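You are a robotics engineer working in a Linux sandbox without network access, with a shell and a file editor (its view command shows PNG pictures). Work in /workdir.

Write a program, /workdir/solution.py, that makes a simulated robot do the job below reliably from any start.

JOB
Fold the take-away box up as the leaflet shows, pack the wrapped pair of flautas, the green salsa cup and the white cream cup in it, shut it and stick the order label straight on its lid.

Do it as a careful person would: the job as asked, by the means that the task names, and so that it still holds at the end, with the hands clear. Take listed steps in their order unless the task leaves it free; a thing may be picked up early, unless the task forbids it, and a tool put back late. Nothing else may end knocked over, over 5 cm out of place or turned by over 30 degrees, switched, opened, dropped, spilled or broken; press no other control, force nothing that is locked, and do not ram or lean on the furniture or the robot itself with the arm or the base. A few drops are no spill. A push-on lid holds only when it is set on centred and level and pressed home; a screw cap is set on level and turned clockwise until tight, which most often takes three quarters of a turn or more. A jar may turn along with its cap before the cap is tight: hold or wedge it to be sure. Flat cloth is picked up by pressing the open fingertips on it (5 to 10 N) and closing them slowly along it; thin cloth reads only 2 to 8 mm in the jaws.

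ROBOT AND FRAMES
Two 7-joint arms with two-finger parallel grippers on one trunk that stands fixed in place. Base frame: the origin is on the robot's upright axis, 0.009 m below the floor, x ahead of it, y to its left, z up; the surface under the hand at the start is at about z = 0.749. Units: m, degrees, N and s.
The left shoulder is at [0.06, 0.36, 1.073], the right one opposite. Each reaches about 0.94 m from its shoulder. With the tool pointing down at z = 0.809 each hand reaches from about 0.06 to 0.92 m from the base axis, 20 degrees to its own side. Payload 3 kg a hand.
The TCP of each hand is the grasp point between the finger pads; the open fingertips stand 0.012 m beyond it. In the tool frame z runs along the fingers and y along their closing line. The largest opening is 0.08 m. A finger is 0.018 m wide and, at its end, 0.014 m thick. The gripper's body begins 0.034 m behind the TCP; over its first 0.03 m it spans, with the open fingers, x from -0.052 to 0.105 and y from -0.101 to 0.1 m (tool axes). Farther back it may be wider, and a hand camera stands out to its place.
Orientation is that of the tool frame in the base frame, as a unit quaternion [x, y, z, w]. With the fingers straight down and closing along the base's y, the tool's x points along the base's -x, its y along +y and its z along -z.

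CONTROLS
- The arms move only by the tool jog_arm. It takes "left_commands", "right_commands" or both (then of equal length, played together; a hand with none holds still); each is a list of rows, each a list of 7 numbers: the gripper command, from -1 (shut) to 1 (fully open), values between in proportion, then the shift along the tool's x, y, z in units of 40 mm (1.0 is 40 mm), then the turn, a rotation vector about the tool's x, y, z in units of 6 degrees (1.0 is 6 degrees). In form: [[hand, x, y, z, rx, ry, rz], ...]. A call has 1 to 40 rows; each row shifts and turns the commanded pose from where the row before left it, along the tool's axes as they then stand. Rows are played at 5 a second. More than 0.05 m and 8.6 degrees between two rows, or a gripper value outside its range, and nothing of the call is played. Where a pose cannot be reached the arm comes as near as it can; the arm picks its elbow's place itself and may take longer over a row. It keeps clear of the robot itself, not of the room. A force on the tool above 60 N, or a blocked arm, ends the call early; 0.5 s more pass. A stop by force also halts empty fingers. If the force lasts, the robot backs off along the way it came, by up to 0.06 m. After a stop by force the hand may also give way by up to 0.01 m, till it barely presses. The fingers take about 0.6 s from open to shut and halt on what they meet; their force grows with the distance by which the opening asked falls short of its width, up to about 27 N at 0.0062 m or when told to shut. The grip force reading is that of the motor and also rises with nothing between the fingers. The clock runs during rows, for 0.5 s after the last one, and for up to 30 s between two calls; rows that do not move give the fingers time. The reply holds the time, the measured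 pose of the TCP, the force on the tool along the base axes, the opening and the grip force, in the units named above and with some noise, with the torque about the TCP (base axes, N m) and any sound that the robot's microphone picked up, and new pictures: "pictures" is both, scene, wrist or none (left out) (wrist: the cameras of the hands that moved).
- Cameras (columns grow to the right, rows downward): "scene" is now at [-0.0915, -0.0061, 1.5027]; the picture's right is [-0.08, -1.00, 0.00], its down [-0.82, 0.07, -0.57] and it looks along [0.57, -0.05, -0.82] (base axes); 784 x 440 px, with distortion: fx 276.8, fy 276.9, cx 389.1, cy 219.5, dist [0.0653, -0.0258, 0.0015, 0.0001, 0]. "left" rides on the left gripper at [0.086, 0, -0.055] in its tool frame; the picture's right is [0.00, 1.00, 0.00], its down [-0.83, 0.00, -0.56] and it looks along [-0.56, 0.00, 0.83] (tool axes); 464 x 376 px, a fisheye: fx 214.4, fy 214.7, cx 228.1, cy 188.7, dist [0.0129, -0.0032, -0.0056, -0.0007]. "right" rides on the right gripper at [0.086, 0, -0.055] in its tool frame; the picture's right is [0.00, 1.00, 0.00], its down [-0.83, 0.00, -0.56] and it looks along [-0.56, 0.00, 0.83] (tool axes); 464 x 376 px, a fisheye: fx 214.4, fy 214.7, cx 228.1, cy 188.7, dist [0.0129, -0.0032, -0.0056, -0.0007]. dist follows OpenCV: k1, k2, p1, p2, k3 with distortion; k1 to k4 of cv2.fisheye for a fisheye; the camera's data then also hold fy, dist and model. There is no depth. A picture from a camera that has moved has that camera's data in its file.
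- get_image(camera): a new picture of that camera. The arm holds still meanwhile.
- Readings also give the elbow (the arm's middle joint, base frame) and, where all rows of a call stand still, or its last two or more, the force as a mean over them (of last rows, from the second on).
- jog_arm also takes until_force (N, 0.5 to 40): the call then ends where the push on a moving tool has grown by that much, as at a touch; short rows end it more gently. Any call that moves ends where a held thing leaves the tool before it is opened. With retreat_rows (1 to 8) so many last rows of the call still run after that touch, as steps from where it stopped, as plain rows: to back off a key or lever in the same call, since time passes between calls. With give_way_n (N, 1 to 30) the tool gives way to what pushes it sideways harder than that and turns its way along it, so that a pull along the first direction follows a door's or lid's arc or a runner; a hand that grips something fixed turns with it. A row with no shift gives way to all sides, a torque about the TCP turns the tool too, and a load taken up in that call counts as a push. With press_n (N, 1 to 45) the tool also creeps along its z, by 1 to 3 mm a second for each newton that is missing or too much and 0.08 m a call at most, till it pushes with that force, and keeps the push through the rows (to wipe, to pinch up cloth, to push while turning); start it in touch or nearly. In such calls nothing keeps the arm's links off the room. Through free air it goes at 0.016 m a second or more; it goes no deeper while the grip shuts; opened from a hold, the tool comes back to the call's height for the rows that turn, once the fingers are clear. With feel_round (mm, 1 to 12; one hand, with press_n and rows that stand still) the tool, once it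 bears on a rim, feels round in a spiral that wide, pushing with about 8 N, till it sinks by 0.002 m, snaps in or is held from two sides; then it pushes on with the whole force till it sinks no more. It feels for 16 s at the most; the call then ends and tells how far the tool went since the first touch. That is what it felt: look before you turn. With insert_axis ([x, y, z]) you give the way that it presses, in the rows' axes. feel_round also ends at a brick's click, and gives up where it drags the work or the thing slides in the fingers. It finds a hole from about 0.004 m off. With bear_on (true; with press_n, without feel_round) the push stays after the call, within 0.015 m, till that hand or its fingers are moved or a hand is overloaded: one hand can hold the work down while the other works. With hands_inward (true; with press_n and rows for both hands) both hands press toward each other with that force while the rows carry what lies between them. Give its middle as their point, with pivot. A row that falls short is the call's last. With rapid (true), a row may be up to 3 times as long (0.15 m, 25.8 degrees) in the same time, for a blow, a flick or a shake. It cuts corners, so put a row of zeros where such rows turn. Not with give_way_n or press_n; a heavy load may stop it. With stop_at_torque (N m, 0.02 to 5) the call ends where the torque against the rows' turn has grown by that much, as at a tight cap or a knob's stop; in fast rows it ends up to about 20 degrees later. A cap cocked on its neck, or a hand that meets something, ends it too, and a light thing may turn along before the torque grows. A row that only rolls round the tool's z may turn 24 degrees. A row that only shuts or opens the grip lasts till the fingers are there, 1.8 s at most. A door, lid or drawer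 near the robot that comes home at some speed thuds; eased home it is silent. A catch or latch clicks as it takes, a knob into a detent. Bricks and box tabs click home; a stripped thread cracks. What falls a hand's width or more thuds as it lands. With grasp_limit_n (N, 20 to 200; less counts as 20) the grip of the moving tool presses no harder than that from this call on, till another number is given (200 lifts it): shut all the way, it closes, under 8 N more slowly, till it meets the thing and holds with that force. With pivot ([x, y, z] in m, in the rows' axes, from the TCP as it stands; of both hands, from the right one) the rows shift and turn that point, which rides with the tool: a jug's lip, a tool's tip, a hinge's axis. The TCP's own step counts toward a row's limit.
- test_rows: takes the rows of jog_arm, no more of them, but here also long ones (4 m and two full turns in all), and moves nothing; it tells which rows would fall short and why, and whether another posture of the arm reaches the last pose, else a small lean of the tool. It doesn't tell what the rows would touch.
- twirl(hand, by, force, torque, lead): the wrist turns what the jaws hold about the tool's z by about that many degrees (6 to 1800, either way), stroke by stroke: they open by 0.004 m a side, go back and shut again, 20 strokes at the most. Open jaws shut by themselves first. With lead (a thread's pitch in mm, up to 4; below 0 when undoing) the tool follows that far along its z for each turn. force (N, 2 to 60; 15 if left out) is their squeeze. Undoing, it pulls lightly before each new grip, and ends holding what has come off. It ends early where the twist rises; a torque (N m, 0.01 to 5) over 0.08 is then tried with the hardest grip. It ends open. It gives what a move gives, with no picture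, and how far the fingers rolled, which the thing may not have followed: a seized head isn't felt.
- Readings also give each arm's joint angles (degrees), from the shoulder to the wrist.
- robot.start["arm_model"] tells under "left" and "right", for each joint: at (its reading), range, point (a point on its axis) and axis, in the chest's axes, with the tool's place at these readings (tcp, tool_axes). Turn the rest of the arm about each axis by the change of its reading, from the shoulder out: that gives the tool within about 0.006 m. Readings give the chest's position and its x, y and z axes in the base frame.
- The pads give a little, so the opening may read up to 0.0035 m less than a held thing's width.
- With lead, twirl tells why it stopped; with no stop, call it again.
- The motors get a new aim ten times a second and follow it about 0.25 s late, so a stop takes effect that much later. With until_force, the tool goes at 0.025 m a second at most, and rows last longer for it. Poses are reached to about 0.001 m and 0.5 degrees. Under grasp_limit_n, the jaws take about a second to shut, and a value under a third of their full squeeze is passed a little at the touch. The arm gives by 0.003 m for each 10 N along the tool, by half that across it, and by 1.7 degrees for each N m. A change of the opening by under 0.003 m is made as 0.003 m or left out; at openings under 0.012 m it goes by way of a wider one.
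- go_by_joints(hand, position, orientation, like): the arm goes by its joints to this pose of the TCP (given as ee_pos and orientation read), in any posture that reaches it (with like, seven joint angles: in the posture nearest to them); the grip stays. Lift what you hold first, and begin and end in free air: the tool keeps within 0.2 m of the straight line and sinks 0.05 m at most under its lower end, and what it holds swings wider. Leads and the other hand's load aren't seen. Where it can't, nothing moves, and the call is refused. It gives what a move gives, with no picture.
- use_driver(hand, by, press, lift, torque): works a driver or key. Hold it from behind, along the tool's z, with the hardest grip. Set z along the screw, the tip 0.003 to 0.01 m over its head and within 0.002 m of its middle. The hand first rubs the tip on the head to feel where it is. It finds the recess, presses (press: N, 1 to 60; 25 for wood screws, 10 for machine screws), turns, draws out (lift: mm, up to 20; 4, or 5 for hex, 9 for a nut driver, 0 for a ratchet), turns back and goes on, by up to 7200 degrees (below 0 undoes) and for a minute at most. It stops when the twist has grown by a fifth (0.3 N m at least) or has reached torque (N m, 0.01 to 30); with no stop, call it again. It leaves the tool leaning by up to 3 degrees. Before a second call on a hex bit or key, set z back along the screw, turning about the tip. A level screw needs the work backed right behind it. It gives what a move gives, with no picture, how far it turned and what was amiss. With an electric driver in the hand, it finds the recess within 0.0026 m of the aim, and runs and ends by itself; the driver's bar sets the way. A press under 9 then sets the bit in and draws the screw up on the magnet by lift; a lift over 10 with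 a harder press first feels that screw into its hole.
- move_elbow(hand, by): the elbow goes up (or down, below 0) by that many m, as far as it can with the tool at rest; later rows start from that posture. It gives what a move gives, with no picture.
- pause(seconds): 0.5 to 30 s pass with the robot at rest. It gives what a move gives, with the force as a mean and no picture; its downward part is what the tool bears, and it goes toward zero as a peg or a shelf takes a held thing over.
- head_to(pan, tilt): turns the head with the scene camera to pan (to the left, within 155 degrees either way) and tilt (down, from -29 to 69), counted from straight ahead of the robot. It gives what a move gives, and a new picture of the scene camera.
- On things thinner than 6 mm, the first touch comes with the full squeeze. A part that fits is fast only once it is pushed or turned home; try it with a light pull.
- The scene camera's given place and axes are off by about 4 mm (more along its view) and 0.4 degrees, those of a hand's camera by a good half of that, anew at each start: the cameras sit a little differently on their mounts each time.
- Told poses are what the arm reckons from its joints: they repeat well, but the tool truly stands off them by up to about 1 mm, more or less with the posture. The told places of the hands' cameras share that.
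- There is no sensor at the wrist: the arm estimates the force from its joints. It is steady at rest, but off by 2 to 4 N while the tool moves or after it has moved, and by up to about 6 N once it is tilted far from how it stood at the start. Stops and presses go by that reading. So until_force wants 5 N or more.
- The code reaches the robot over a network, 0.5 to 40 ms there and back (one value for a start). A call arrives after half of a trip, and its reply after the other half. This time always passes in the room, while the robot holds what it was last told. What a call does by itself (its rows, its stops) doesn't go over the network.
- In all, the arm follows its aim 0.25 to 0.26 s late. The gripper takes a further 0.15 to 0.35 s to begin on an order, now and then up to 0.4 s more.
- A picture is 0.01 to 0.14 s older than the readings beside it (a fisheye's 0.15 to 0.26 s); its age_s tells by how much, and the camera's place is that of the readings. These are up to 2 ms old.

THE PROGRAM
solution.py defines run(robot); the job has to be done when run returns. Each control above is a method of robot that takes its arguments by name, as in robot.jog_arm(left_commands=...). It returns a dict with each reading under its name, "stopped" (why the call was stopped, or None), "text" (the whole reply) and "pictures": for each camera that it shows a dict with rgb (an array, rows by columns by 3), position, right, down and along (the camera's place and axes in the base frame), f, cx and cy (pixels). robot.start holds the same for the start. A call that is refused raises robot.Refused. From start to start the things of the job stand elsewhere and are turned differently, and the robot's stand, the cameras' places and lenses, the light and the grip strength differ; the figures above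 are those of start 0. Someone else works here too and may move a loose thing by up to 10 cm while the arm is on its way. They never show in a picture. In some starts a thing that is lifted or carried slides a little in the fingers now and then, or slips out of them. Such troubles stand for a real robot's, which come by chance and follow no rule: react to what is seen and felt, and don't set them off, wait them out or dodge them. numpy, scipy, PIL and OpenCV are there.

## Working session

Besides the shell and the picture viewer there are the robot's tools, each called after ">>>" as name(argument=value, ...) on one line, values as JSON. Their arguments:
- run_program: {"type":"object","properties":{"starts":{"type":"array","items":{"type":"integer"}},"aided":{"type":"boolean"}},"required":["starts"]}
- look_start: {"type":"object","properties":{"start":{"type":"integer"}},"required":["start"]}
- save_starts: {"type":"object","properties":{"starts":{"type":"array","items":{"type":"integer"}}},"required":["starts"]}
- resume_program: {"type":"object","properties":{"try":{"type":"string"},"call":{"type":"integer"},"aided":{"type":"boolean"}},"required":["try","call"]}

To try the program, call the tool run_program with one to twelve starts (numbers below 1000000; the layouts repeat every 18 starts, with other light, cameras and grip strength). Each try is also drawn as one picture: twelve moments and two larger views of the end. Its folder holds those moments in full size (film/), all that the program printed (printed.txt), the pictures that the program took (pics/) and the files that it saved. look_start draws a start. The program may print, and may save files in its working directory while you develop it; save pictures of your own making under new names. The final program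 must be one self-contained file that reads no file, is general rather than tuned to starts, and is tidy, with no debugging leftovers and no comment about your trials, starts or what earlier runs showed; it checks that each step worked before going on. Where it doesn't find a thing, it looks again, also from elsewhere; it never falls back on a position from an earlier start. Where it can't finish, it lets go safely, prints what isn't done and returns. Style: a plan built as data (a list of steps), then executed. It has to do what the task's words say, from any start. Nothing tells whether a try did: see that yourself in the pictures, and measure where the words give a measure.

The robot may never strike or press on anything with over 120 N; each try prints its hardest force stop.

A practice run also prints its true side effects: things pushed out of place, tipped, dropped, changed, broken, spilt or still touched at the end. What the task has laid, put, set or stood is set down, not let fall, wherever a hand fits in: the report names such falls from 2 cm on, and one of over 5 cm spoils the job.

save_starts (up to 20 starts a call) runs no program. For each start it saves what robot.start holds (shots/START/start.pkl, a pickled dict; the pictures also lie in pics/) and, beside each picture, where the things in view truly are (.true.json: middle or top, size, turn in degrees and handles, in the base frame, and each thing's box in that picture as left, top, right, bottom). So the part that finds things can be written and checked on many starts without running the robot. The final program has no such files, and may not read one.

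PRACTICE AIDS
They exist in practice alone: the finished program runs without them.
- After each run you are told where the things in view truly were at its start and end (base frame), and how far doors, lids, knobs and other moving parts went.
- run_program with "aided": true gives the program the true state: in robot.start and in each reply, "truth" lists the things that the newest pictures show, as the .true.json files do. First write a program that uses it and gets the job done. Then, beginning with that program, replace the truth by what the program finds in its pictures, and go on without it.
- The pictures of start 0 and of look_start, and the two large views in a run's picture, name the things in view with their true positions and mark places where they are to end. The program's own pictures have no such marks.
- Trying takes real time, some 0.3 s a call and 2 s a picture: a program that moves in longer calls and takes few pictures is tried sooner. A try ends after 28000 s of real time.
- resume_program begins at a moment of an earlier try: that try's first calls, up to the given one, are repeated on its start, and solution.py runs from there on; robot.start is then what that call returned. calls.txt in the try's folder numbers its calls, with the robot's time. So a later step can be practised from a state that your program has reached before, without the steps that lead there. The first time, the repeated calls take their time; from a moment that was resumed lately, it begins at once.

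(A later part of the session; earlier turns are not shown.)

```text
truly, parts that move: take-away box left inner wall turns from 90 (shut) to 0 (open) degrees: 0 at the start, 0 to 100 on the way, 87.9 at the end; take-away box right outer wall turns from 90 (shut) to 0 (open) degrees: 0 at the start, -0.1 to 90.5 on the way, 89.6 at the end; take-away box right wall top turns from 90 (shut) to 0 (open) degrees: 0 at the start, 0 to 99.1 on the way, 87.5 at the end; take-away box left wall top turns from 90 (shut) to 0 (open) degrees: 0 at the start, 0 to 99.1 on the way, 91.4 at the end; take-away box right back ear turns from 90 (shut) to 0 (open) degrees: 0 at the start, 0 to 130.9 on the way, 89.5 at the end; take-away box right inner wall turns from 90 (shut) to 0 (open) degrees: 0 at the start, 0 to 114.7 on the way, 91.8 at the end; take-away box right front ear turns from 90 (shut) to 0 (open) degrees: -0 at the start, -0 to 138.9 on the way, 89.5 at the end; take-away box left outer wall turns from 90 (shut) to 0 (open) degrees: 0 at the start, -0.5 to 90.4 on the way, 89.6 at the end
The box is folded, packed, shut and labelled.

start 69: the program ran to its end; ended at 706 s after 496 calls; force stops 0; side effects: none; picture: runs/133_start69/film.png
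truly, at the start (base frame, m): take-away box middle [0.488, -0.171, 0.737], turned -62.0 degrees; wrapped pair of flautas middle [0.589, 0.214, 0.757], turned 85.0 degrees; take-away box inside top [0.492, -0.169, 0.739], turned -62.0 degrees; green salsa cup middle [0.679, 0.163, 0.756], turned 85.0 degrees; white cream cup middle [0.686, 0.249, 0.756], turned 85.0 degrees; order label middle [0.495, -0.491, 0.811], turned -102.0 degrees; take-away box right wall top middle [0.566, -0.316, 0.737], turned to 0.0 degrees (shut 90.0, open 0.0); take-away box right outer wall middle [0.55, -0.285, 0.737], turned to 0.0 degrees (shut 90.0, open 0.0); take-away box right inner wall middle [0.583, -0.346, 0.737], turned to 0.0 degrees (shut 90.0, open 0.0); take-away box right back ear middle [0.627, -0.235, 0.737], turned to 0.0 degrees (shut 90.0, open 0.0); pink prep board middle [0.643, 0.209, 0.74], turned 85.0 degrees; take-away box left lid wing middle [0.599, 0.014, 0.737], turned to 0.0 degrees (shut 90.0, open 0.0); take-away box left back ear middle [0.511, -0.02, 0.737], turned to 0.0 degrees (shut 90.0, open 0.0); take-away box right front ear middle [0.466, -0.322, 0.737], turned to -0.0 degrees (shut 90.0, open 0.0); take-away box right lid wing middle [0.704, -0.18, 0.737], turned to 0.0 degrees (shut 90.0, open 0.0); label feeder middle [0.52, -0.497, 0.773], turned -102.0 degrees
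truly, at the end (base frame, m): order label middle [0.45, -0.057, 0.8], turned -90.0 degrees; take-away box right wall top middle [0.449, -0.117, 0.8], turned to 87.3 degrees (shut 90.0, open 0.0); take-away box lid middle [0.449, -0.022, 0.798], turned to 91.5 degrees (shut 90.0, open 0.0); take-away box left wall top middle [0.447, 0.073, 0.8], turned to 91.0 degrees (shut 90.0, open 0.0); take-away box back wall middle [0.509, -0.021, 0.769], turned to 90.7 degrees (shut 90.0, open 0.0); take-away box right outer wall middle [0.449, -0.121, 0.769], turned to 89.6 degrees (shut 90.0, open 0.0); take-away box right lid wing middle [0.45, -0.11, 0.775], turned to 89.1 degrees (shut 90.0, open 0.0); take-away box right inner wall middle [0.449, -0.114, 0.77], turned to 92.1 degrees (shut 90.0, open 0.0); take-away box left inner wall middle [0.447, 0.069, 0.769], turned to 88.3 degrees (shut 90.0, open 0.0); take-away box left outer wall middle [0.447, 0.076, 0.769], turned to 89.6 degrees (shut 90.0, open 0.0); take-away box tuck flap middle [0.39, -0.023, 0.768], turned to 88.1 degrees (shut 90.0, open 0.0); take-away box front wall middle [0.386, -0.023, 0.769], turned to 89.4 degrees (shut 90.0, open 0.0); pink prep board middle [0.643, 0.208, 0.74], turned 86.0 degrees; label feeder middle [0.52, -0.497, 0.773], turned -102.0 degrees
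truly, parts that move: take-away box right wall top turns from 90 (shut) to 0 (open) degrees: 0 at the start, 0 to 99.2 on the way, 87.3 at the end; take-away box right outer wall turns from 90 (shut) to 0 (open) degrees: 0 at the start, 0 to 90.8 on the way, 89.6 at the end; take-away box right inner wall turns from 90 (shut) to 0 (open) degrees: 0 at the start, 0 to 111.4 on the way, 92.1 at the end; take-away box right back ear turns from 90 (shut) to 0 (open) degrees: 0 at the start, 0 to 132.2 on the way, 89.5 at the end; take-away box left lid wing turns from 90 (shut) to 0 (open) degrees: 0 at the start, -5 to 146.1 on the way, 89 at the end; take-away box left back ear turns from 90 (shut) to 0 (open) degrees: 0 at the start, 0 to 143.4 on the way, 89.5 at the end; take-away box right front ear turns from 90 (shut) to 0 (open) degrees: -0 at the start, -0 to 140.9 on the way, 89.5 at the end; take-away box right lid wing turns from 90 (shut) to 0 (open) degrees: 0 at the start, 0 to 145.7 on the way, 89.1 at the end
The box is folded, packed, shut and labelled.

start 70: the program ran to its end; ended at 715 s after 488 calls; force stops 0; side effects: none; picture: runs/133_start70/film.png
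truly, at the start (base frame, m): take-away box middle [0.429, -0.102, 0.738], turned -96.0 degrees; wrapped pair of flautas middle [0.469, 0.309, 0.757], turned -12.0 degrees; take-away box inside top [0.433, -0.103, 0.739], turned -96.0 degrees; green salsa cup middle [0.41, 0.23, 0.758], turned -12.0 degrees; white cream cup middle [0.49, 0.213, 0.758], turned -12.0 degrees; order label middle [0.426, -0.557, 0.811], turned -72.0 degrees; take-away box right back ear middle [0.507, -0.234, 0.738], turned to 0.0 degrees (shut 90.0, open 0.0); take-away box right lid wing middle [0.602, -0.232, 0.738], turned to 0.0 degrees (shut 90.0, open 0.0); take-away box back wall middle [0.522, -0.112, 0.738], turned to -0.0 degrees (shut 90.0, open 0.0); take-away box lid middle [0.613, -0.122, 0.738], turned to -0.0 degrees (shut 90.0, open 0.0); take-away box right outer wall middle [0.415, -0.232, 0.738], turned to 0.0 degrees (shut 90.0, open 0.0); take-away box right wall top middle [0.412, -0.266, 0.738], turned to 0.0 degrees (shut 90.0, open 0.0); take-away box right inner wall middle [0.408, -0.3, 0.738], turned to 0.0 degrees (shut 90.0, open 0.0); take-away box tuck flap middle [0.7, -0.132, 0.738], turned to -0.0 degrees (shut 90.0, open 0.0); pink prep board middle [0.458, 0.258, 0.74], turned -12.0 degrees; take-away box left inner wall middle [0.451, 0.096, 0.738], turned to 0.0 degrees (shut 90.0, open 0.0)
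truly, at the end (base frame, m): order label middle [0.449, -0.057, 0.8], turned -90.0 degrees; take-away box right wall top middle [0.449, -0.115, 0.801], turned to 88.7 degrees (shut 90.0, open 0.0); take-away box lid middle [0.449, -0.02, 0.798], turned to 91.5 degrees (shut 90.0, open 0.0); take-away box left wall top middle [0.448, 0.076, 0.801], turned to 90.8 degrees (shut 90.0, open 0.0); take-away box back wall middle [0.51, -0.019, 0.769], turned to 90.7 degrees (shut 90.0, open 0.0); take-away box right outer wall middle [0.449, -0.118, 0.77], turned to 89.6 degrees (shut 90.0, open 0.0); take-away box right lid wing middle [0.449, -0.107, 0.775], turned to 89.1 degrees (shut 90.0, open 0.0); take-away box right inner wall middle [0.449, -0.111, 0.77], turned to 90.7 degrees (shut 90.0, open 0.0); take-away box left inner wall middle [0.448, 0.072, 0.77], turned to 88.5 degrees (shut 90.0, open 0.0); take-away box left outer wall middle [0.448, 0.079, 0.77], turned to 89.6 degrees (shut 90.0, open 0.0); take-away box tuck flap middle [0.39, -0.02, 0.768], turned to 88.1 degrees (shut 90.0, open 0.0); take-away box front wall middle [0.387, -0.02, 0.769], turned to 89.4 degrees (shut 90.0, open 0.0); pink prep board middle [0.458, 0.258, 0.74], turned -12.0 degrees; label feeder middle [0.451, -0.549, 0.774], turned -72.0 degrees; box leaflet middle [0.892, -0.057, 0.869], turned -93.0 degrees; striped tortilla cloth middle [0.695, 0.37, 0.754], its own corners [[0.8, 0.332, 0.74], [0.75, 0.413, 0.743], [0.646, 0.344, 0.744], [0.732, 0.366, 0.759]], 19% lying open
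truly, parts that move: take-away box right back ear turns from 90 (shut) to 0 (open) degrees: 0 at the start, 0 to 130.2 on the way, 89.5 at the end; take-away box right lid wing turns from 90 (shut) to 0 (open) degrees: 0 at the start, 0 to 143.5 on the way, 89.1 at the end; take-away box back wall turns from 90 (shut) to 0 (open) degrees: -0 at the start, -0 to 132 on the way, 90.7 at the end; take-away box lid turns from 90 (shut) to 0 (open) degrees: -0 at the start, -99.8 to 91.5 on the way, 91.5 at the end; take-away box right outer wall turns from 90 (shut) to 0 (open) degrees: 0 at the start, 0 to 91 on the way, 89.6 at the end; take-away box right wall top turns from 90 (shut) to 0 (open) degrees: 0 at the start, 0 to 98.1 on the way, 88.7 at the end; take-away box right inner wall turns from 90 (shut) to 0 (open) degrees: 0 at the start, 0 to 110.9 on the way, 90.7 at the end; take-away box tuck flap turns from 90 (shut) to 0 (open) degrees: -0 at the start, -0 to 124.2 on the way, 88.1 at the end
The box is folded, packed, shut and labelled.

start 71: the program ran to its end; ended at 708 s after 489 calls; force stops 0; side effects: none; picture: runs/133_start71/film.png
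truly, at the start (base frame, m): take-away box middle [0.583, -0.175, 0.742], turned -84.0 degrees; wrapped pair of flautas middle [0.595, 0.194, 0.762], turned -101.0 degrees; take-away box inside top [0.587, -0.175, 0.744], turned -84.0 degrees; green salsa cup middle [0.513, 0.254, 0.762], turned -101.0 degrees; white cream cup middle [0.497, 0.169, 0.762], turned -101.0 degrees; order label middle [0.576, -0.539, 0.816], turned -102.0 degrees; take-away box right front ear middle [0.506, -0.307, 0.742], turned to -0.0 degrees (shut 90.0, open 0.0); take-away box right outer wall middle [0.598, -0.304, 0.742], turned to 0.0 degrees (shut 90.0, open 0.0); take-away box right wall top middle [0.602, -0.339, 0.742], turned to 0.0 degrees (shut 90.0, open 0.0); take-away box right inner wall middle [0.606, -0.373, 0.742], turned to 0.0 degrees (shut 90.0, open 0.0); pink prep board middle [0.543, 0.204, 0.745], turned -101.0 degrees; take-away box right back ear middle [0.688, -0.286, 0.742], turned to 0.0 degrees (shut 90.0, open 0.0); take-away box front wall middle [0.491, -0.185, 0.742], turned to 0.0 degrees (shut 90.0, open 0.0); label feeder middle [0.602, -0.544, 0.778], turned -102.0 degrees; take-away box back wall middle [0.676, -0.164, 0.742], turned to -0.0 degrees (shut 90.0, open 0.0); take-away box left inner wall middle [0.561, 0.023, 0.742], turned to 0.0 degrees (shut 90.0, open 0.0)
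truly, at the end (base frame, m): order label middle [0.465, -0.075, 0.805], turned -90.0 degrees; take-away box right wall top middle [0.463, -0.134, 0.805], turned to 88.6 degrees (shut 90.0, open 0.0); take-away box lid middle [0.464, -0.039, 0.803], turned to 91.5 degrees (shut 90.0, open 0.0); take-away box left wall top middle [0.464, 0.056, 0.805], turned to 89.2 degrees (shut 90.0, open 0.0); take-away box back wall middle [0.524, -0.039, 0.774], turned to 90.7 degrees (shut 90.0, open 0.0); take-away box right outer wall middle [0.463, -0.137, 0.774], turned to 89.6 degrees (shut 90.0, open 0.0); take-away box right lid wing middle [0.464, -0.126, 0.779], turned to 89.1 degrees (shut 90.0, open 0.0); take-away box right inner wall middle [0.463, -0.13, 0.774], turned to 90.7 degrees (shut 90.0, open 0.0); take-away box left inner wall middle [0.464, 0.052, 0.774], turned to 90.1 degrees (shut 90.0, open 0.0); take-away box left outer wall middle [0.464, 0.06, 0.774], turned to 89.6 degrees (shut 90.0, open 0.0); take-away box tuck flap middle [0.405, -0.039, 0.772], turned to 88.1 degrees (shut 90.0, open 0.0); take-away box front wall middle [0.401, -0.039, 0.773], turned to 89.4 degrees (shut 90.0, open 0.0); pink prep board middle [0.547, 0.206, 0.745], turned -101.0 degrees; label feeder middle [0.602, -0.544, 0.778], turned -102.0 degrees
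truly, parts that move: take-away box right front ear turns from 90 (shut) to 0 (open) degrees: -0 at the start, -0 to 139.1 on the way, 89.5 at the end; take-away box right outer wall turns from 90 (shut) to 0 (open) degrees: 0 at the start, 0 to 90.6 on the way, 89.6 at the end; take-away box right wall top turns from 90 (shut) to 0 (open) degrees: 0 at the start, 0 to 99.3 on the way, 88.6 at the end; take-away box right inner wall turns from 90 (shut) to 0 (open) degrees: 0 at the start, 0 to 110.1 on the way, 90.7 at the end; take-away box right back ear turns from 90 (shut) to 0 (open) degrees: 0 at the start, 0 to 131.6 on the way, 89.5 at the end; take-away box front wall turns from 90 (shut) to 0 (open) degrees: 0 at the start, -14.2 to 89.6 on the way, 89.4 at the end; take-away box back wall turns from 90 (shut) to 0 (open) degrees: -0 at the start, -0 to 135.4 on the way, 90.7 at the end; take-away box left inner wall turns from 90 (shut) to 0 (open) degrees: 0 at the start, 0 to 110.4 on the way, 90.1 at the end
The box is folded, packed, shut and labelled.

start 72: the program ran to its end; ended at 711 s after 489 calls; force stops 0; side effects: none; picture: runs/133_start72/film.png
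truly, at the start (base frame, m): take-away box middle [0.387, -0.082, 0.75], turned -80.0 degrees; wrapped pair of flautas middle [0.486, 0.282, 0.77], turned -81.0 degrees; take-away box inside top [0.391, -0.081, 0.752], turned -80.0 degrees; green salsa cup middle [0.379, 0.308, 0.769], turned -81.0 degrees; white cream cup middle [0.393, 0.223, 0.769], turned -81.0 degrees; order label middle [0.407, -0.47, 0.824], turned -85.0 degrees; take-away box right back ear middle [0.498, -0.187, 0.75], turned to 0.0 degrees (shut 90.0, open 0.0); take-away box right lid wing middle [0.588, -0.159, 0.75], turned to 0.0 degrees (shut 90.0, open 0.0); take-away box right outer wall middle [0.409, -0.21, 0.75], turned to 0.0 degrees (shut 90.0, open 0.0); take-away box right wall top middle [0.415, -0.244, 0.75], turned to 0.0 degrees (shut 90.0, open 0.0); take-away box right inner wall middle [0.42, -0.278, 0.75], turned to 0.0 degrees (shut 90.0, open 0.0); take-away box back wall middle [0.478, -0.066, 0.75], turned to -0.0 degrees (shut 90.0, open 0.0); take-away box lid middle [0.568, -0.05, 0.75], turned to -0.0 degrees (shut 90.0, open 0.0); take-away box right front ear middle [0.317, -0.218, 0.75], turned to -0.0 degrees (shut 90.0, open 0.0); pink prep board middle [0.428, 0.272, 0.753], turned -81.0 degrees; take-away box tuck flap middle [0.655, -0.036, 0.75], turned to -0.0 degrees (shut 90.0, open 0.0)
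truly, at the end (base frame, m): order label middle [0.423, -0.021, 0.813], turned -90.0 degrees; take-away box right wall top middle [0.422, -0.079, 0.813], turned to 87.6 degrees (shut 90.0, open 0.0); take-away box lid middle [0.422, 0.016, 0.811], turned to 91.5 degrees (shut 90.0, open 0.0); take-away box left wall top middle [0.421, 0.111, 0.813], turned to 87.7 degrees (shut 90.0, open 0.0); take-away box back wall middle [0.482, 0.016, 0.782], turned to 90.7 degrees (shut 90.0, open 0.0); take-away box right outer wall middle [0.422, -0.082, 0.782], turned to 89.6 degrees (shut 90.0, open 0.0); take-away box right lid wing middle [0.422, -0.071, 0.787], turned to 89.1 degrees (shut 90.0, open 0.0); take-away box right inner wall middle [0.422, -0.075, 0.782], turned to 91.8 degrees (shut 90.0, open 0.0); take-away box left inner wall middle [0.421, 0.107, 0.782], turned to 91.6 degrees (shut 90.0, open 0.0); take-away box left outer wall middle [0.421, 0.115, 0.782], turned to 89.6 degrees (shut 90.0, open 0.0); take-away box tuck flap middle [0.363, 0.016, 0.78], turned to 88.1 degrees (shut 90.0, open 0.0); take-away box front wall middle [0.36, 0.016, 0.781], turned to 89.4 degrees (shut 90.0, open 0.0); pink prep board middle [0.429, 0.274, 0.753], turned -81.0 degrees; label feeder middle [0.433, -0.468, 0.786], turned -85.0 degrees; box leaflet middle [0.822, -0.069, 0.881], turned -96.0 degrees; striped tortilla cloth middle [0.624, 0.428, 0.767], its own corners [[0.728, 0.387, 0.753], [0.68, 0.469, 0.755], [0.574, 0.402, 0.756], [0.661, 0.422, 0.771]], 19% lying open
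truly, parts that move: take-away box right back ear turns from 90 (shut) to 0 (open) degrees: 0 at the start, 0 to 129.2 on the way, 89.5 at the end; take-away box right lid wing turns from 90 (shut) to 0 (open) degrees: 0 at the start, -0.2 to 143.7 on the way, 89.1 at the end; take-away box right outer wall turns from 90 (shut) to 0 (open) degrees: 0 at the start, -0.1 to 90.7 on the way, 89.6 at the end; take-away box right wall top turns from 90 (shut) to 0 (open) degrees: 0 at the start, 0 to 98.7 on the way, 87.6 at the end; take-away box right inner wall turns from 90 (shut) to 0 (open) degrees: 0 at the start, 0 to 114.6 on the way, 91.8 at the end; take-away box back wall turns from 90 (shut) to 0 (open) degrees: -0 at the start, -0 to 135.2 on the way, 90.7 at the end; take-away box lid turns from 90 (shut) to 0 (open) degrees: -0 at the start, -100 to 91.5 on the way, 91.5 at the end; take-away box right front ear turns from 90 (shut) to 0 (open) degrees: -0 at the start, -0 to 138.6 on the way, 89.5 at the end
The box is folded, packed, shut and labelled.

start 73: the program ran to its end; ended at 715 s after 495 calls; force stops 0; side effects: none; picture: runs/133_start73/film.png
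truly, at the start (base frame, m): take-away box middle [0.5, -0.257, 0.743], turned -62.0 degrees; wrapped pair of flautas middle [0.571, 0.17, 0.762], turned -91.0 degrees; take-away box inside top [0.504, -0.255, 0.744], turned -62.0 degrees; green salsa cup middle [0.477, 0.214, 0.762], turned -91.0 degrees; white cream cup middle [0.475, 0.13, 0.762], turned -91.0 degrees; order label middle [0.431, -0.565, 0.817], turned -98.0 degrees; label feeder middle [0.456, -0.569, 0.779], turned -98.0 degrees; take-away box right wall top middle [0.577, -0.403, 0.743], turned to 0.0 degrees (shut 90.0, open 0.0); take-away box right inner wall middle [0.593, -0.433, 0.743], turned to 0.0 degrees (shut 90.0, open 0.0); take-away box right outer wall middle [0.561, -0.372, 0.743], turned to 0.0 degrees (shut 90.0, open 0.0); take-away box right front ear middle [0.476, -0.408, 0.743], turned to -0.0 degrees (shut 90.0, open 0.0); take-away box right back ear middle [0.638, -0.322, 0.743], turned to 0.0 degrees (shut 90.0, open 0.0); take-away box left inner wall middle [0.408, -0.08, 0.743], turned to 0.0 degrees (shut 90.0, open 0.0); pink prep board middle [0.516, 0.171, 0.745], turned -91.0 degrees; take-away box left wall top middle [0.424, -0.111, 0.743], turned to 0.0 degrees (shut 90.0, open 0.0); take-away box front wall middle [0.418, -0.3, 0.743], turned to 0.0 degrees (shut 90.0, open 0.0)
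truly, at the end (base frame, m): order label middle [0.456, -0.092, 0.805], turned -91.0 degrees; take-away box right wall top middle [0.454, -0.151, 0.806], turned to 88.4 degrees (shut 90.0, open 0.0); take-away box lid middle [0.457, -0.056, 0.804], turned to 91.5 degrees (shut 90.0, open 0.0); take-away box left wall top middle [0.457, 0.04, 0.806], turned to 87.3 degrees (shut 90.0, open 0.0); take-away box back wall middle [0.517, -0.057, 0.775], turned to 90.7 degrees (shut 90.0, open 0.0); take-away box right outer wall middle [0.454, -0.154, 0.775], turned to 89.6 degrees (shut 90.0, open 0.0); take-away box right lid wing middle [0.455, -0.143, 0.78], turned to 89.1 degrees (shut 90.0, open 0.0); take-away box right inner wall middle [0.454, -0.147, 0.775], turned to 91.0 degrees (shut 90.0, open 0.0); take-away box left inner wall middle [0.457, 0.036, 0.775], turned to 92.0 degrees (shut 90.0, open 0.0); take-away box left outer wall middle [0.457, 0.043, 0.775], turned to 89.6 degrees (shut 90.0, open 0.0); take-away box tuck flap middle [0.397, -0.055, 0.773], turned to 88.1 degrees (shut 90.0, open 0.0); take-away box front wall middle [0.394, -0.055, 0.774], turned to 89.4 degrees (shut 90.0, open 0.0); pink prep board middle [0.516, 0.171, 0.745], turned -91.0 degrees; label feeder middle [0.457, -0.569, 0.779], turned -98.0 degrees
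truly, parts that move: take-away box right wall top turns from 90 (shut) to 0 (open) degrees: 0 at the start, 0 to 99.2 on the way, 88.4 at the end; take-away box right inner wall turns from 90 (shut) to 0 (open) degrees: 0 at the start, 0 to 115.9 on the way, 91 at the end; take-away box right outer wall turns from 90 (shut) to 0 (open) degrees: 0 at the start, 0 to 90.8 on the way, 89.6 at the end; take-away box right front ear turns from 90 (shut) to 0 (open) degrees: -0 at the start, -0 to 140.8 on the way, 89.5 at the end; take-away box right back ear turns from 90 (shut) to 0 (open) degrees: 0 at the start, 0 to 131.3 on the way, 89.5 at the end; take-away box left inner wall turns from 90 (shut) to 0 (open) degrees: 0 at the start, 0 to 113.9 on the way, 92 at the end; take-away box left wall top turns from 90 (shut) to 0 (open) degrees: 0 at the start, 0 to 99.4 on the way, 87.3 at the end; take-away box front wall turns from 90 (shut) to 0 (open) degrees: 0 at the start, -14.8 to 90 on the way, 89.4 at the end
The box is folded, packed, shut and labelled.

start 74: the program ran to its end; ended at 639 s after 432 calls; force stops 0; side effects: none; picture: runs/133_start74/film.png
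truly, at the start (base frame, m): take-away box middle [0.484, -0.249, 0.751], turned -120.0 degrees; wrapped pair of flautas middle [0.453, 0.158, 0.77], turned 64.0 degrees; take-away box inside top [0.487, -0.251, 0.753], turned -120.0 degrees; green salsa cup middle [0.526, 0.074, 0.769], turned 64.0 degrees; white cream cup middle [0.563, 0.151, 0.769], turned 64.0 degrees; order label middle [0.526, -0.589, 0.825], turned -68.0 degrees; take-away box right outer wall middle [0.418, -0.361, 0.751], turned to 0.0 degrees (shut 90.0, open 0.0); take-away box right wall top middle [0.4, -0.391, 0.751], turned to 0.0 degrees (shut 90.0, open 0.0); take-away box right back ear middle [0.501, -0.401, 0.751], turned to 0.0 degrees (shut 90.0, open 0.0); take-away box right front ear middle [0.343, -0.308, 0.751], turned to -0.0 degrees (shut 90.0, open 0.0); pink prep board middle [0.506, 0.132, 0.754], turned 64.0 degrees; take-away box back wall middle [0.564, -0.296, 0.751], turned to -0.0 degrees (shut 90.0, open 0.0); take-away box front wall middle [0.404, -0.202, 0.751], turned to 0.0 degrees (shut 90.0, open 0.0); take-away box right inner wall middle [0.383, -0.42, 0.751], turned to 0.0 degrees (shut 90.0, open 0.0); take-away box left front ear middle [0.467, -0.097, 0.751], turned to -0.0 degrees (shut 90.0, open 0.0); take-away box right lid wing middle [0.588, -0.438, 0.751], turned to 0.0 degrees (shut 90.0, open 0.0)
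truly, at the end (base frame, m): take-away box middle [0.405, -0.11, 0.751], turned -76.0 degrees; wrapped pair of flautas middle [0.439, -0.103, 0.766], turned 104.0 degrees; green salsa cup middle [0.399, -0.172, 0.765], turned 160.0 degrees; white cream cup middle [0.379, -0.082, 0.765], turned 107.0 degrees; order label middle [0.526, -0.589, 0.825], turned -68.0 degrees; take-away box tuck flap middle [0.346, -0.125, 0.881], turned to 55.1 degrees (shut 90.0, open 0.0); take-away box left lid wing middle [0.382, -0.026, 0.834], turned to 88.1 degrees (shut 90.0, open 0.0); take-away box lid middle [0.418, -0.107, 0.852], turned to 50.4 degrees (shut 90.0, open 0.0); take-away box left wall top middle [0.382, -0.018, 0.815], turned to 87.4 degrees (shut 90.0, open 0.0); take-away box left inner wall middle [0.383, -0.022, 0.784], turned to 92.0 degrees (shut 90.0, open 0.0); take-away box left outer wall middle [0.381, -0.015, 0.783], turned to 89.6 degrees (shut 90.0, open 0.0); take-away box right lid wing middle [0.424, -0.196, 0.834], turned to 88.1 degrees (shut 90.0, open 0.0); take-away box front wall middle [0.345, -0.125, 0.783], turned to 90.7 degrees (shut 90.0, open 0.0); take-away box right wall top middle [0.428, -0.203, 0.815], turned to 88.2 degrees (shut 90.0, open 0.0); take-away box back wall middle [0.464, -0.096, 0.783], turned to 91.2 degrees (shut 90.0, open 0.0); take-away box right outer wall middle [0.428, -0.206, 0.783], turned to 89.6 degrees (shut 90.0, open 0.0)
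truly, parts that move: take-away box right outer wall turns from 90 (shut) to 0 (open) degrees: 0 at the start, 0 to 90.8 on the way, 89.6 at the end; take-away box right wall top turns from 90 (shut) to 0 (open) degrees: 0 at the start, 0 to 99.5 on the way, 88.2 at the end; take-away box right back ear turns from 90 (shut) to 0 (open) degrees: 0 at the start, 0 to 132.2 on the way, 89.6 at the end; take-away box right front ear turns from 90 (shut) to 0 (open) degrees: -0 at the start, -0 to 138.4 on the way, 89.6 at the end; take-away box back wall turns from 90 (shut) to 0 (open) degrees: -0 at the start, -0 to 135 on the way, 91.2 at the end; take-away box front wall turns from 90 (shut) to 0 (open) degrees: 0 at the start, -14 to 91.2 on the way, 90.7 at the end; take-away box right inner wall turns from 90 (shut) to 0 (open) degrees: 0 at the start, 0 to 113 on the way, 91.2 at the end; take-away box left front ear turns from 90 (shut) to 0 (open) degrees: -0 at the start, -0 to 139.4 on the way, 89.6 at the end
Trying to check the lid: the lid does not stay shut
Not done: check the lid, take the label, lay the label, press the label, check the lid

start 75: the program ran to its end; ended at 707 s after 482 calls; force stops 0; side effects: none; picture: runs/133_start75/film.png
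truly, at the start (base frame, m): take-away box middle [0.405, -0.004, 0.738], turned -112.0 degrees; wrapped pair of flautas middle [0.313, 0.335, 0.758], turned 85.0 degrees; take-away box inside top [0.408, -0.006, 0.74], turned -112.0 degrees; green salsa cup middle [0.408, 0.286, 0.757], turned 85.0 degrees; white cream cup middle [0.415, 0.367, 0.757], turned 85.0 degrees; order label middle [0.51, -0.446, 0.812], turned -47.0 degrees; take-away box tuck flap middle [0.657, -0.106, 0.738], turned to -0.0 degrees (shut 90.0, open 0.0); take-away box right lid wing middle [0.535, -0.176, 0.738], turned to 0.0 degrees (shut 90.0, open 0.0); take-away box lid middle [0.576, -0.073, 0.738], turned to -0.0 degrees (shut 90.0, open 0.0); pink prep board middle [0.37, 0.33, 0.741], turned 85.0 degrees; take-away box left lid wing middle [0.618, 0.029, 0.738], turned to 0.0 degrees (shut 90.0, open 0.0); take-away box left inner wall middle [0.479, 0.181, 0.738], turned to 0.0 degrees (shut 90.0, open 0.0); take-away box right back ear middle [0.444, -0.152, 0.738], turned to 0.0 degrees (shut 90.0, open 0.0); take-away box back wall middle [0.491, -0.039, 0.738], turned to -0.0 degrees (shut 90.0, open 0.0); box leaflet middle [0.871, 0.044, 0.869], turned -70.0 degrees; label feeder middle [0.529, -0.428, 0.774], turned -47.0 degrees
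truly, at the end (base frame, m): order label middle [0.455, -0.024, 0.801], turned -91.0 degrees; take-away box right wall top middle [0.453, -0.083, 0.801], turned to 89.1 degrees (shut 90.0, open 0.0); take-away box lid middle [0.454, 0.013, 0.799], turned to 91.5 degrees (shut 90.0, open 0.0); take-away box left wall top middle [0.455, 0.108, 0.801], turned to 90.8 degrees (shut 90.0, open 0.0); take-away box back wall middle [0.515, 0.012, 0.77], turned to 90.7 degrees (shut 90.0, open 0.0); take-away box right outer wall middle [0.453, -0.086, 0.77], turned to 89.6 degrees (shut 90.0, open 0.0); take-away box right lid wing middle [0.453, -0.075, 0.775], turned to 89.1 degrees (shut 90.0, open 0.0); take-away box right inner wall middle [0.453, -0.079, 0.77], turned to 90.3 degrees (shut 90.0, open 0.0); take-away box left inner wall middle [0.455, 0.104, 0.77], turned to 88.6 degrees (shut 90.0, open 0.0); take-away box left outer wall middle [0.455, 0.111, 0.77], turned to 89.6 degrees (shut 90.0, open 0.0); take-away box tuck flap middle [0.395, 0.013, 0.768], turned to 88.1 degrees (shut 90.0, open 0.0); take-away box front wall middle [0.392, 0.013, 0.769], turned to 89.4 degrees (shut 90.0, open 0.0); label feeder middle [0.529, -0.428, 0.774], turned -47.0 degrees; box leaflet middle [0.871, 0.044, 0.869], turned -70.0 degrees; pink prep board middle [0.37, 0.33, 0.741], turned 85.0 degrees
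truly, parts that move: take-away box tuck flap turns from 90 (shut) to 0 (open) degrees: -0 at the start, -0 to 124.2 on the way, 88.1 at the end; take-away box right lid wing turns from 90 (shut) to 0 (open) degrees: 0 at the start, 0 to 145.6 on the way, 89.1 at the end; take-away box lid turns from 90 (shut) to 0 (open) degrees: -0 at the start, -99.3 to 91.5 on the way, 91.5 at the end; take-away box left lid wing turns from 90 (shut) to 0 (open) degrees: 0 at the start, -4.1 to 147.4 on the way, 89 at the end; take-away box left inner wall turns from 90 (shut) to 0 (open) degrees: 0 at the start, 0 to 108.3 on the way, 88.6 at the end; take-away box right back ear turns from 90 (shut) to 0 (open) degrees: 0 at the start, 0 to 131.1 on the way, 89.5 at the end; take-away box back wall turns from 90 (shut) to 0 (open) degrees: -0 at the start, -0 to 135.2 on the way, 90.7 at the end; take-away box left wall top turns from 90 (shut) to 0 (open) degrees: 0 at the start, 0 to 99.7 on the way, 90.8 at the end
The box is folded, packed, shut and labelled.

start 76: the program ran to its end; ended at 707 s after 493 calls; force stops 0; side effects: none; picture: runs/133_start76/film.png
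truly, at the start (base frame, m): take-away box middle [0.425, -0.015, 0.746], turned -76.0 degrees; wrapped pair of flautas middle [0.558, 0.384, 0.766], turned -82.0 degrees; take-away box inside top [0.429, -0.014, 0.747], turned -76.0 degrees; green salsa cup middle [0.46, 0.411, 0.765], turned -82.0 degrees; white cream cup middle [0.47, 0.332, 0.765], turned -82.0 degrees; order label middle [0.485, -0.372, 0.819], turned -89.0 degrees; take-away box right back ear middle [0.544, -0.112, 0.746], turned to 0.0 degrees (shut 90.0, open 0.0); take-away box right wall top middle [0.465, -0.175, 0.746], turned to 0.0 degrees (shut 90.0, open 0.0); take-away box right inner wall middle [0.473, -0.209, 0.746], turned to 0.0 degrees (shut 90.0, open 0.0); take-away box right outer wall middle [0.456, -0.141, 0.746], turned to 0.0 degrees (shut 90.0, open 0.0); take-away box right lid wing middle [0.632, -0.078, 0.746], turned to 0.0 degrees (shut 90.0, open 0.0); take-away box back wall middle [0.516, 0.007, 0.746], turned to -0.0 degrees (shut 90.0, open 0.0); label feeder middle [0.511, -0.372, 0.782], turned -89.0 degrees; take-away box lid middle [0.604, 0.029, 0.746], turned to -0.0 degrees (shut 90.0, open 0.0); take-away box right front ear middle [0.365, -0.156, 0.746], turned to -0.0 degrees (shut 90.0, open 0.0); pink prep board middle [0.504, 0.377, 0.748], turned -82.0 degrees
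truly, at the end (base frame, m): order label middle [0.45, 0.081, 0.808], turned -90.0 degrees; take-away box right wall top middle [0.448, 0.021, 0.809], turned to 88.9 degrees (shut 90.0, open 0.0); take-away box lid middle [0.449, 0.117, 0.806], turned to 91.5 degrees (shut 90.0, open 0.0); take-away box left wall top middle [0.449, 0.212, 0.809], turned to 88.7 degrees (shut 90.0, open 0.0); take-away box back wall middle [0.509, 0.116, 0.777], turned to 90.7 degrees (shut 90.0, open 0.0); take-away box right outer wall middle [0.448, 0.018, 0.777], turned to 89.6 degrees (shut 90.0, open 0.0); take-away box right lid wing middle [0.449, 0.029, 0.783], turned to 89.1 degrees (shut 90.0, open 0.0); take-away box right inner wall middle [0.448, 0.025, 0.778], turned to 90.4 degrees (shut 90.0, open 0.0); take-away box left inner wall middle [0.449, 0.208, 0.778], turned to 90.7 degrees (shut 90.0, open 0.0); take-away box left outer wall middle [0.449, 0.215, 0.777], turned to 89.6 degrees (shut 90.0, open 0.0); take-away box tuck flap middle [0.39, 0.117, 0.776], turned to 88.1 degrees (shut 90.0, open 0.0); take-away box front wall middle [0.387, 0.117, 0.777], turned to 89.4 degrees (shut 90.0, open 0.0); pink prep board middle [0.504, 0.377, 0.748], turned -82.0 degrees; label feeder middle [0.511, -0.372, 0.782], turned -89.0 degrees; box leaflet middle [0.891, -0.002, 0.877], turned -90.0 degrees
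truly, parts that move: take-away box right back ear turns from 90 (shut) to 0 (open) degrees: 0 at the start, 0 to 129.4 on the way, 89.5 at the end; take-away box right wall top turns from 90 (shut) to 0 (open) degrees: 0 at the start, 0 to 99.4 on the way, 88.9 at the end; take-away box right inner wall turns from 90 (shut) to 0 (open) degrees: 0 at the start, 0 to 114.2 on the way, 90.4 at the end; take-away box right outer wall turns from 90 (shut) to 0 (open) degrees: 0 at the start, 0 to 91 on the way, 89.6 at the end; take-away box right lid wing turns from 90 (shut) to 0 (open) degrees: 0 at the start, 0 to 145.1 on the way, 89.1 at the end; take-away box back wall turns from 90 (shut) to 0 (open) degrees: -0 at the start, -0 to 131.9 on the way, 90.7 at the end; take-away box lid turns from 90 (shut) to 0 (open) degrees: -0 at the start, -99.5 to 91.5 on the way, 91.5 at the end; take-away box right front ear turns from 90 (shut) to 0 (open) degrees: -0 at the start, -0 to 138.8 on the way, 89.5 at the end
The box is folded, packed, shut and labelled.

start 77: the program ran to its end; ended at 717 s after 489 calls; force stops 0; side effects: none; picture: runs/133_start77/film.png
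truly, at the start (base frame, m): take-away box middle [0.393, -0.104, 0.746], turned -121.0 degrees; wrapped pair of flautas middle [0.415, 0.273, 0.766], turned 8.0 degrees; take-away box inside top [0.396, -0.106, 0.748], turned -121.0 degrees; green salsa cup middle [0.389, 0.175, 0.766], turned 8.0 degrees; white cream cup middle [0.469, 0.186, 0.766], turned 8.0 degrees; order label middle [0.417, -0.53, 0.82], turned -77.0 degrees; take-away box tuck flap middle [0.626, -0.244, 0.746], turned to -0.0 degrees (shut 90.0, open 0.0); take-away box lid middle [0.551, -0.199, 0.746], turned to -0.0 degrees (shut 90.0, open 0.0); take-away box right lid wing middle [0.495, -0.294, 0.746], turned to 0.0 degrees (shut 90.0, open 0.0); take-away box left lid wing middle [0.609, -0.105, 0.746], turned to 0.0 degrees (shut 90.0, open 0.0); box leaflet middle [0.874, -0.152, 0.877], turned -81.0 degrees; take-away box back wall middle [0.473, -0.152, 0.746], turned to -0.0 degrees (shut 90.0, open 0.0); take-away box right back ear middle [0.408, -0.256, 0.746], turned to 0.0 degrees (shut 90.0, open 0.0); take-away box left back ear middle [0.534, -0.046, 0.746], turned to 0.0 degrees (shut 90.0, open 0.0); label feeder middle [0.443, -0.524, 0.782], turned -77.0 degrees; take-away box left inner wall middle [0.495, 0.067, 0.746], turned to 0.0 degrees (shut 90.0, open 0.0)
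truly, at the end (base frame, m): order label middle [0.447, -0.059, 0.809], turned -91.0 degrees; take-away box right wall top middle [0.446, -0.118, 0.809], turned to 87.4 degrees (shut 90.0, open 0.0); take-away box lid middle [0.447, -0.023, 0.807], turned to 91.5 degrees (shut 90.0, open 0.0); take-away box left wall top middle [0.447, 0.073, 0.809], turned to 87.8 degrees (shut 90.0, open 0.0); take-away box back wall middle [0.507, -0.023, 0.778], turned to 90.7 degrees (shut 90.0, open 0.0); take-away box right outer wall middle [0.446, -0.121, 0.778], turned to 89.6 degrees (shut 90.0, open 0.0); take-away box right lid wing middle [0.446, -0.11, 0.784], turned to 89.1 degrees (shut 90.0, open 0.0); take-away box right inner wall middle [0.446, -0.114, 0.779], turned to 91.9 degrees (shut 90.0, open 0.0); take-away box left inner wall middle [0.447, 0.069, 0.779], turned to 91.6 degrees (shut 90.0, open 0.0); take-away box left outer wall middle [0.447, 0.076, 0.778], turned to 89.6 degrees (shut 90.0, open 0.0); take-away box tuck flap middle [0.388, -0.022, 0.777], turned to 88.1 degrees (shut 90.0, open 0.0); take-away box front wall middle [0.384, -0.022, 0.778], turned to 89.4 degrees (shut 90.0, open 0.0); pink prep board middle [0.424, 0.22, 0.749], turned 8.0 degrees; label feeder middle [0.443, -0.524, 0.782], turned -77.0 degrees; box leaflet middle [0.874, -0.152, 0.877], turned -81.0 degrees; striped tortilla cloth middle [0.602, 0.394, 0.763], its own corners [[0.71, 0.364, 0.749], [0.654, 0.441, 0.752], [0.556, 0.364, 0.752], [0.64, 0.392, 0.767]], 19% lying open
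truly, parts that move: take-away box tuck flap turns from 90 (shut) to 0 (open) degrees: -0 at the start, -0 to 124.6 on the way, 88.1 at the end; take-away box lid turns from 90 (shut) to 0 (open) degrees: -0 at the start, -100.6 to 91.5 on the way, 91.5 at the end; take-away box right lid wing turns from 90 (shut) to 0 (open) degrees: 0 at the start, -0.4 to 144.1 on the way, 89.1 at the end; take-away box left lid wing turns from 90 (shut) to 0 (open) degrees: 0 at the start, -3.6 to 143.3 on the way, 89.1 at the end; take-away box back wall turns from 90 (shut) to 0 (open) degrees: -0 at the start, -0 to 134.8 on the way, 90.7 at the end; take-away box right back ear turns from 90 (shut) to 0 (open) degrees: 0 at the start, 0 to 130.1 on the way, 89.5 at the end; take-away box left back ear turns from 90 (shut) to 0 (open) degrees: 0 at the start, -0.1 to 136.6 on the way, 89.5 at the end; take-away box left inner wall turns from 90 (shut) to 0 (open) degrees: 0 at the start, 0 to 112.7 on the way, 91.6 at the end
The box is folded, packed, shut and labelled.
```

View /workdir/runs/133_start74/film.png

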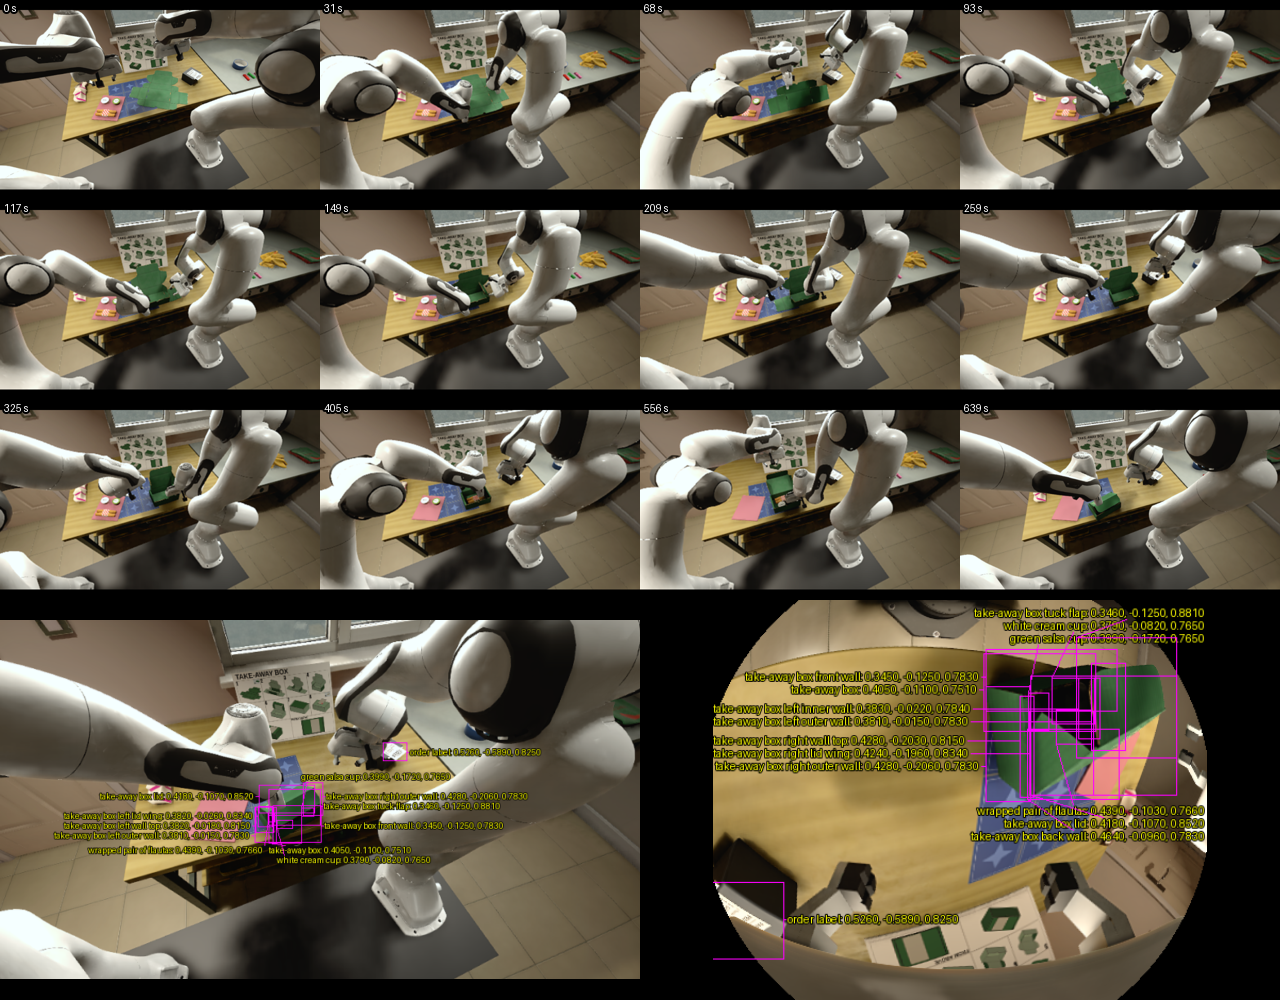

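```bash
cd /workdir && ls runs/133_start74 runs/133_start74/pics runs/133_start74/film && tail -60 runs/133_start74/calls.txt | cut -c1-220
```

```text
runs/133_start74:
calls.txt
film
film.png
pics
printed.txt
solution.py

runs/133_start74/film:
00_0s.png
01_31s.png
02_68s.png
03_93s.png
04_117s.png
05_149s.png
06_209s.png
07_259s.png
08_325s.png
09_405s.png
10_556s.png
11_639s.png

runs/133_start74/pics:
000_left.json
000_left.png
000_right.json
000_right.png
000_scene.json
000_scene.png
003_left.json
003_left.png
004_right.json
004_right.png
008_left.json
008_left.png
009_right.json
009_right.png
012_left.json
012_left.png
013_right.json
013_right.png
017_left.json
017_left.png
018_right.json
018_right.png
021_left.json
021_left.png
022_right.json
022_right.png
032_left.json
032_left.png
033_right.json
033_right.png
064_right.json
064_right.png
082_right.json
082_right.png
097_right.json
097_right.png
111_right.json
111_right.png
142_left.json
142_left.png
156_left.json
156_left.png
168_left.json
168_left.png
193_left.json
193_left.png
194_right.json
194_right.png
197_left.json
197_left.png
198_right.json
198_right.png
214_right.json
214_right.png
219_left.json
219_left.png
220_right.json
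220_right.png
223_left.json
223_left.png
224_right.json
224_right.png
240_left.json
240_left.png
257_left.json
257_left.png
266_left.json
266_left.png
269_left.json
269_left.png
272_left.json
272_left.png
291_right.json
291_right.png
293_left.json
293_left.png
300_left.json
300_left.png
304_right.json
304_right.png
307_left.json
307_left.png
317_right.json
317_right.png
321_left.json
321_left.png
325_left.json
325_left.png
328_left.json
328_left.png
331_left.json
331_left.png
350_left.json
350_left.png
353_right.json
353_right.png
364_left.json
364_left.png
368_left.json
368_left.png
375_left.json
375_left.png
379_left.json
379_left.png
383_left.json
383_left.png
386_left.json
386_left.png
404_left.json
404_left.png
408_right.json
408_right.png
418_left.json
418_left.png
421_left.json
421_left.png
422_right.json
422_right.png
425_left.json
425_left.png
426_right.json
426_right.png
441_left.json
441_left.png
459_left.json
459_left.png
460_right.json
460_right.png
466_left.json
466_left.png
467_right.json
467_right.png
474_left.json
474_left.png
475_right.json
475_right.png
373 539.6 s get_image
374 541.3 s jog_arm
375 542.3 s pause
376 542.4 s get_image
377 542.4 s get_image
378 544.3 s jog_arm
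379 545.3 s pause
380 545.4 s get_image
381 545.4 s get_image
382 547.1 s jog_arm
383 548.8 s jog_arm
384 549.5 s jog_arm
385 550.3 s jog_arm
386 552.4 s jog_arm
387 553.2 s jog_arm
388 553.9 s jog_arm
389 556.2 s jog_arm
390 558.0 s jog_arm
391 562.7 s jog_arm
392 565.3 s jog_arm
393 568.2 s jog_arm
394 569.2 s pause
395 569.3 s get_image
396 571.3 s jog_arm
397 573.8 s jog_arm
398 576.1 s jog_arm
399 577.6 s jog_arm
400 579.5 s jog_arm
401 580.8 s jog_arm
402 583.0 s jog_arm
403 585.5 s jog_arm
404 586.8 s jog_arm
405 588.4 s jog_arm
406 589.9 s jog_arm
407 591.9 s jog_arm
408 593.4 s jog_arm
409 596.3 s jog_arm
410 597.6 s go_by_joints
411 598.6 s pause
412 598.6 s get_image
413 598.7 s get_image
414 602.3 s jog_arm
415 606.3 s jog_arm
416 608.6 s jog_arm
417 611.5 s jog_arm
418 612.6 s pause
419 612.6 s get_image
420 612.6 s get_image
421 615.7 s jog_arm
422 619.7 s jog_arm
423 622.0 s jog_arm
424 625.0 s jog_arm
425 626.0 s pause
426 626.0 s get_image
427 626.1 s get_image
428 629.2 s jog_arm
429 633.1 s jog_arm
430 635.5 s jog_arm
431 637.5 s jog_arm
432 639.1 s jog_arm
```

```bash
cd /workdir && cat src/h_plan.py && grep -n "    def " src/g_job.py
```

```text
# ---------------------------------------------------------------- the plan

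Step = namedtuple('Step', 'what action arguments tries')


def step(what, action, *arguments, tries=1):
    return Step(what, action, arguments, tries)


PLAN = [
    step('survey the table', Job.survey, tries=2),
    step('slide the flat box to the table edge', Job.slide_to_edge, tries=4),
    step('take the front wall', Job.take_front_wall),
    step('bend the back and front walls up', Job.bend_back_wall),
    step('hold the front wall', Job.hold_front_wall),
    step('fold the right ears', Job.fold_ears, RIGHT, tries=2),
    step('raise the right side', Job.raise_side, RIGHT),
    step('lock the right side', Job.lock_first_side),
    step('change hands', Job.change_hands),
    step('fold the left ears', Job.fold_ears, LEFT, tries=2),
    step('raise the left side', Job.raise_side, LEFT),
    step('lock the left side', Job.lock_second_side),
    step('let go', Job.unclamp, LEFT),
    step('hold the left wall', Job.clamp, LEFT, tries=3),
    step('make room', Job.carry, LEFT, SHUT_BOX, WING_WORK),
    step('fold the right wing', Job.fold_wing, RIGHT, tries=3),
    step('let go', Job.unclamp, LEFT),
    step('hold the right wall', Job.clamp, RIGHT, tries=3),
    step('make room', Job.carry, RIGHT, OVER_BOARD, WALL_GRIP),
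    step('fold the left wing', Job.fold_wing, LEFT, tries=3),
    step('make room', Job.carry, RIGHT, PACKING, WALL_GRIP),
    step('fold the tuck flap', Job.fold_tuck),
    step('let go', Job.unclamp, RIGHT),
    step('pack the flautas', Job.pack_flautas, tries=4),
    step('push the flautas to the back', Job.push_flautas, tries=3),
    step('pack the salsa cup', Job.pack_cup, SALSA, RIGHT, tries=4),
    step('push the salsa cup aside', Job.push_salsa, tries=3),
    step('pack the cream cup', Job.pack_cup, CREAM, LEFT, tries=4),
    step('hold the right wall', Job.clamp, RIGHT, tries=3),
    step('make room', Job.carry, RIGHT, SHUT_BOX, LABEL_WORK),
    step('raise the lid', Job.raise_lid, tries=2),
    step('shut the lid', Job.shut_lid),
    step('check the lid', Job.check_lid),
    step('take the label', Job.take_label, tries=2),
    step('lay the label', Job.lay_label),
    step('press the label', Job.press_label),
    step('check the lid', Job.check_lid),
]


def perform(job, planned):
    """Tries a step as often as the plan allows. Tells whether it worked."""
    for attempt in range(planned.tries):
        try:
            if attempt:
                job.back_off()
            planned.action(job, *planned.arguments)
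            return True
        except (Trouble, job.robot.Refused, ValueError, cv2.error) as trouble:
            print(f'Trying to {planned.what}: {trouble}')
    return False


def run(robot):
    job = Job(robot)
    for index, planned in enumerate(PLAN):
        if not perform(job, planned):
            print('Not done:', ', '.join(later.what for later in PLAN[index:]))
            perform(job, step('let go', Job.give_up, tries=2))
            return
    print('The box is folded, packed, shut and labelled.')
20:    def __init__(self, robot):
31:    def move(self, paths, frame=None, **options):
35:    def hand(self, side, frame=None):
38:    def stand_by(self, side, *aims):
43:    def here(self, side):
48:    def see_box(self, sides, *loose):
59:    def box_moved(self, sides, *loose):
67:    def search(self, side, places, height, find, what):
77:    def holds(self, side, least, most, what):
83:    def pinch(self, side, aim, what):
93:    def roomy_place(self, x, left_reach, right_reach, y=-20.0):
101:    def carry(self, side, left_reach, right_reach):
110:    def back_off(self):
119:    def give_up(self):
134:    def survey(self):
167:    def slide_to_edge(self):
169:        def corners(*poses):
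206:    def take_front_wall(self):
220:    def bend_back_wall(self):
222:        def held(tilt, slope, up=0, share=1.0):
225:        def pin(z, v=-62):
249:    def hold_front_wall(self):
266:    def fold_ears(self, side):
283:    def raise_side(self, side):
285:        def tilted(aim):
305:    def lock_first_side(self):
317:    def lock_second_side(self):
328:    def seat_tabs(self, side, v):
330:        def pads(lean, width, z=28):
333:        def push(aim, by):
362:    def change_hands(self):
378:    def clamp(self, side):
388:    def unclamp(self, side):
396:    def fold_wing(self, side):
408:    def fold_tuck(self):
424:    def raise_lid(self):
435:    def shut_lid(self):
459:    def check_lid(self):
474:    def see_food(self, name, views, place, reach=190):
483:    def see_packed(self, name, u, v):
493:    def note_packed(self, name, u, v):
498:    def grip_yaw(self, name):
504:        def room(yaw):
510:    def hover_over(self, name, opening):
512:        def all_food(views, place):
531:    def grip_frame(self, name):
535:    def reach_round(self, spot, width):
542:    def draw_flautas_clear(self):
544:        def room(along):
561:    def close_softly(self, hand, aim):
576:    def pick_flautas(self):
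594:    def pick_cup(self, name):
611:    def pack_flautas(self):
613:        def held(u, v, z):
632:    def push_flautas(self):
650:    def pack_cup(self, name, side):
652:        def leaning(z, lean, opening):
673:    def push_salsa(self):
686:    def take_label(self):
704:    def lay_label(self):
706:        def held(u, roll, opening=0):
709:        def pin(z):
725:    def see_laid_label(self):
735:    def press_label(self):
```

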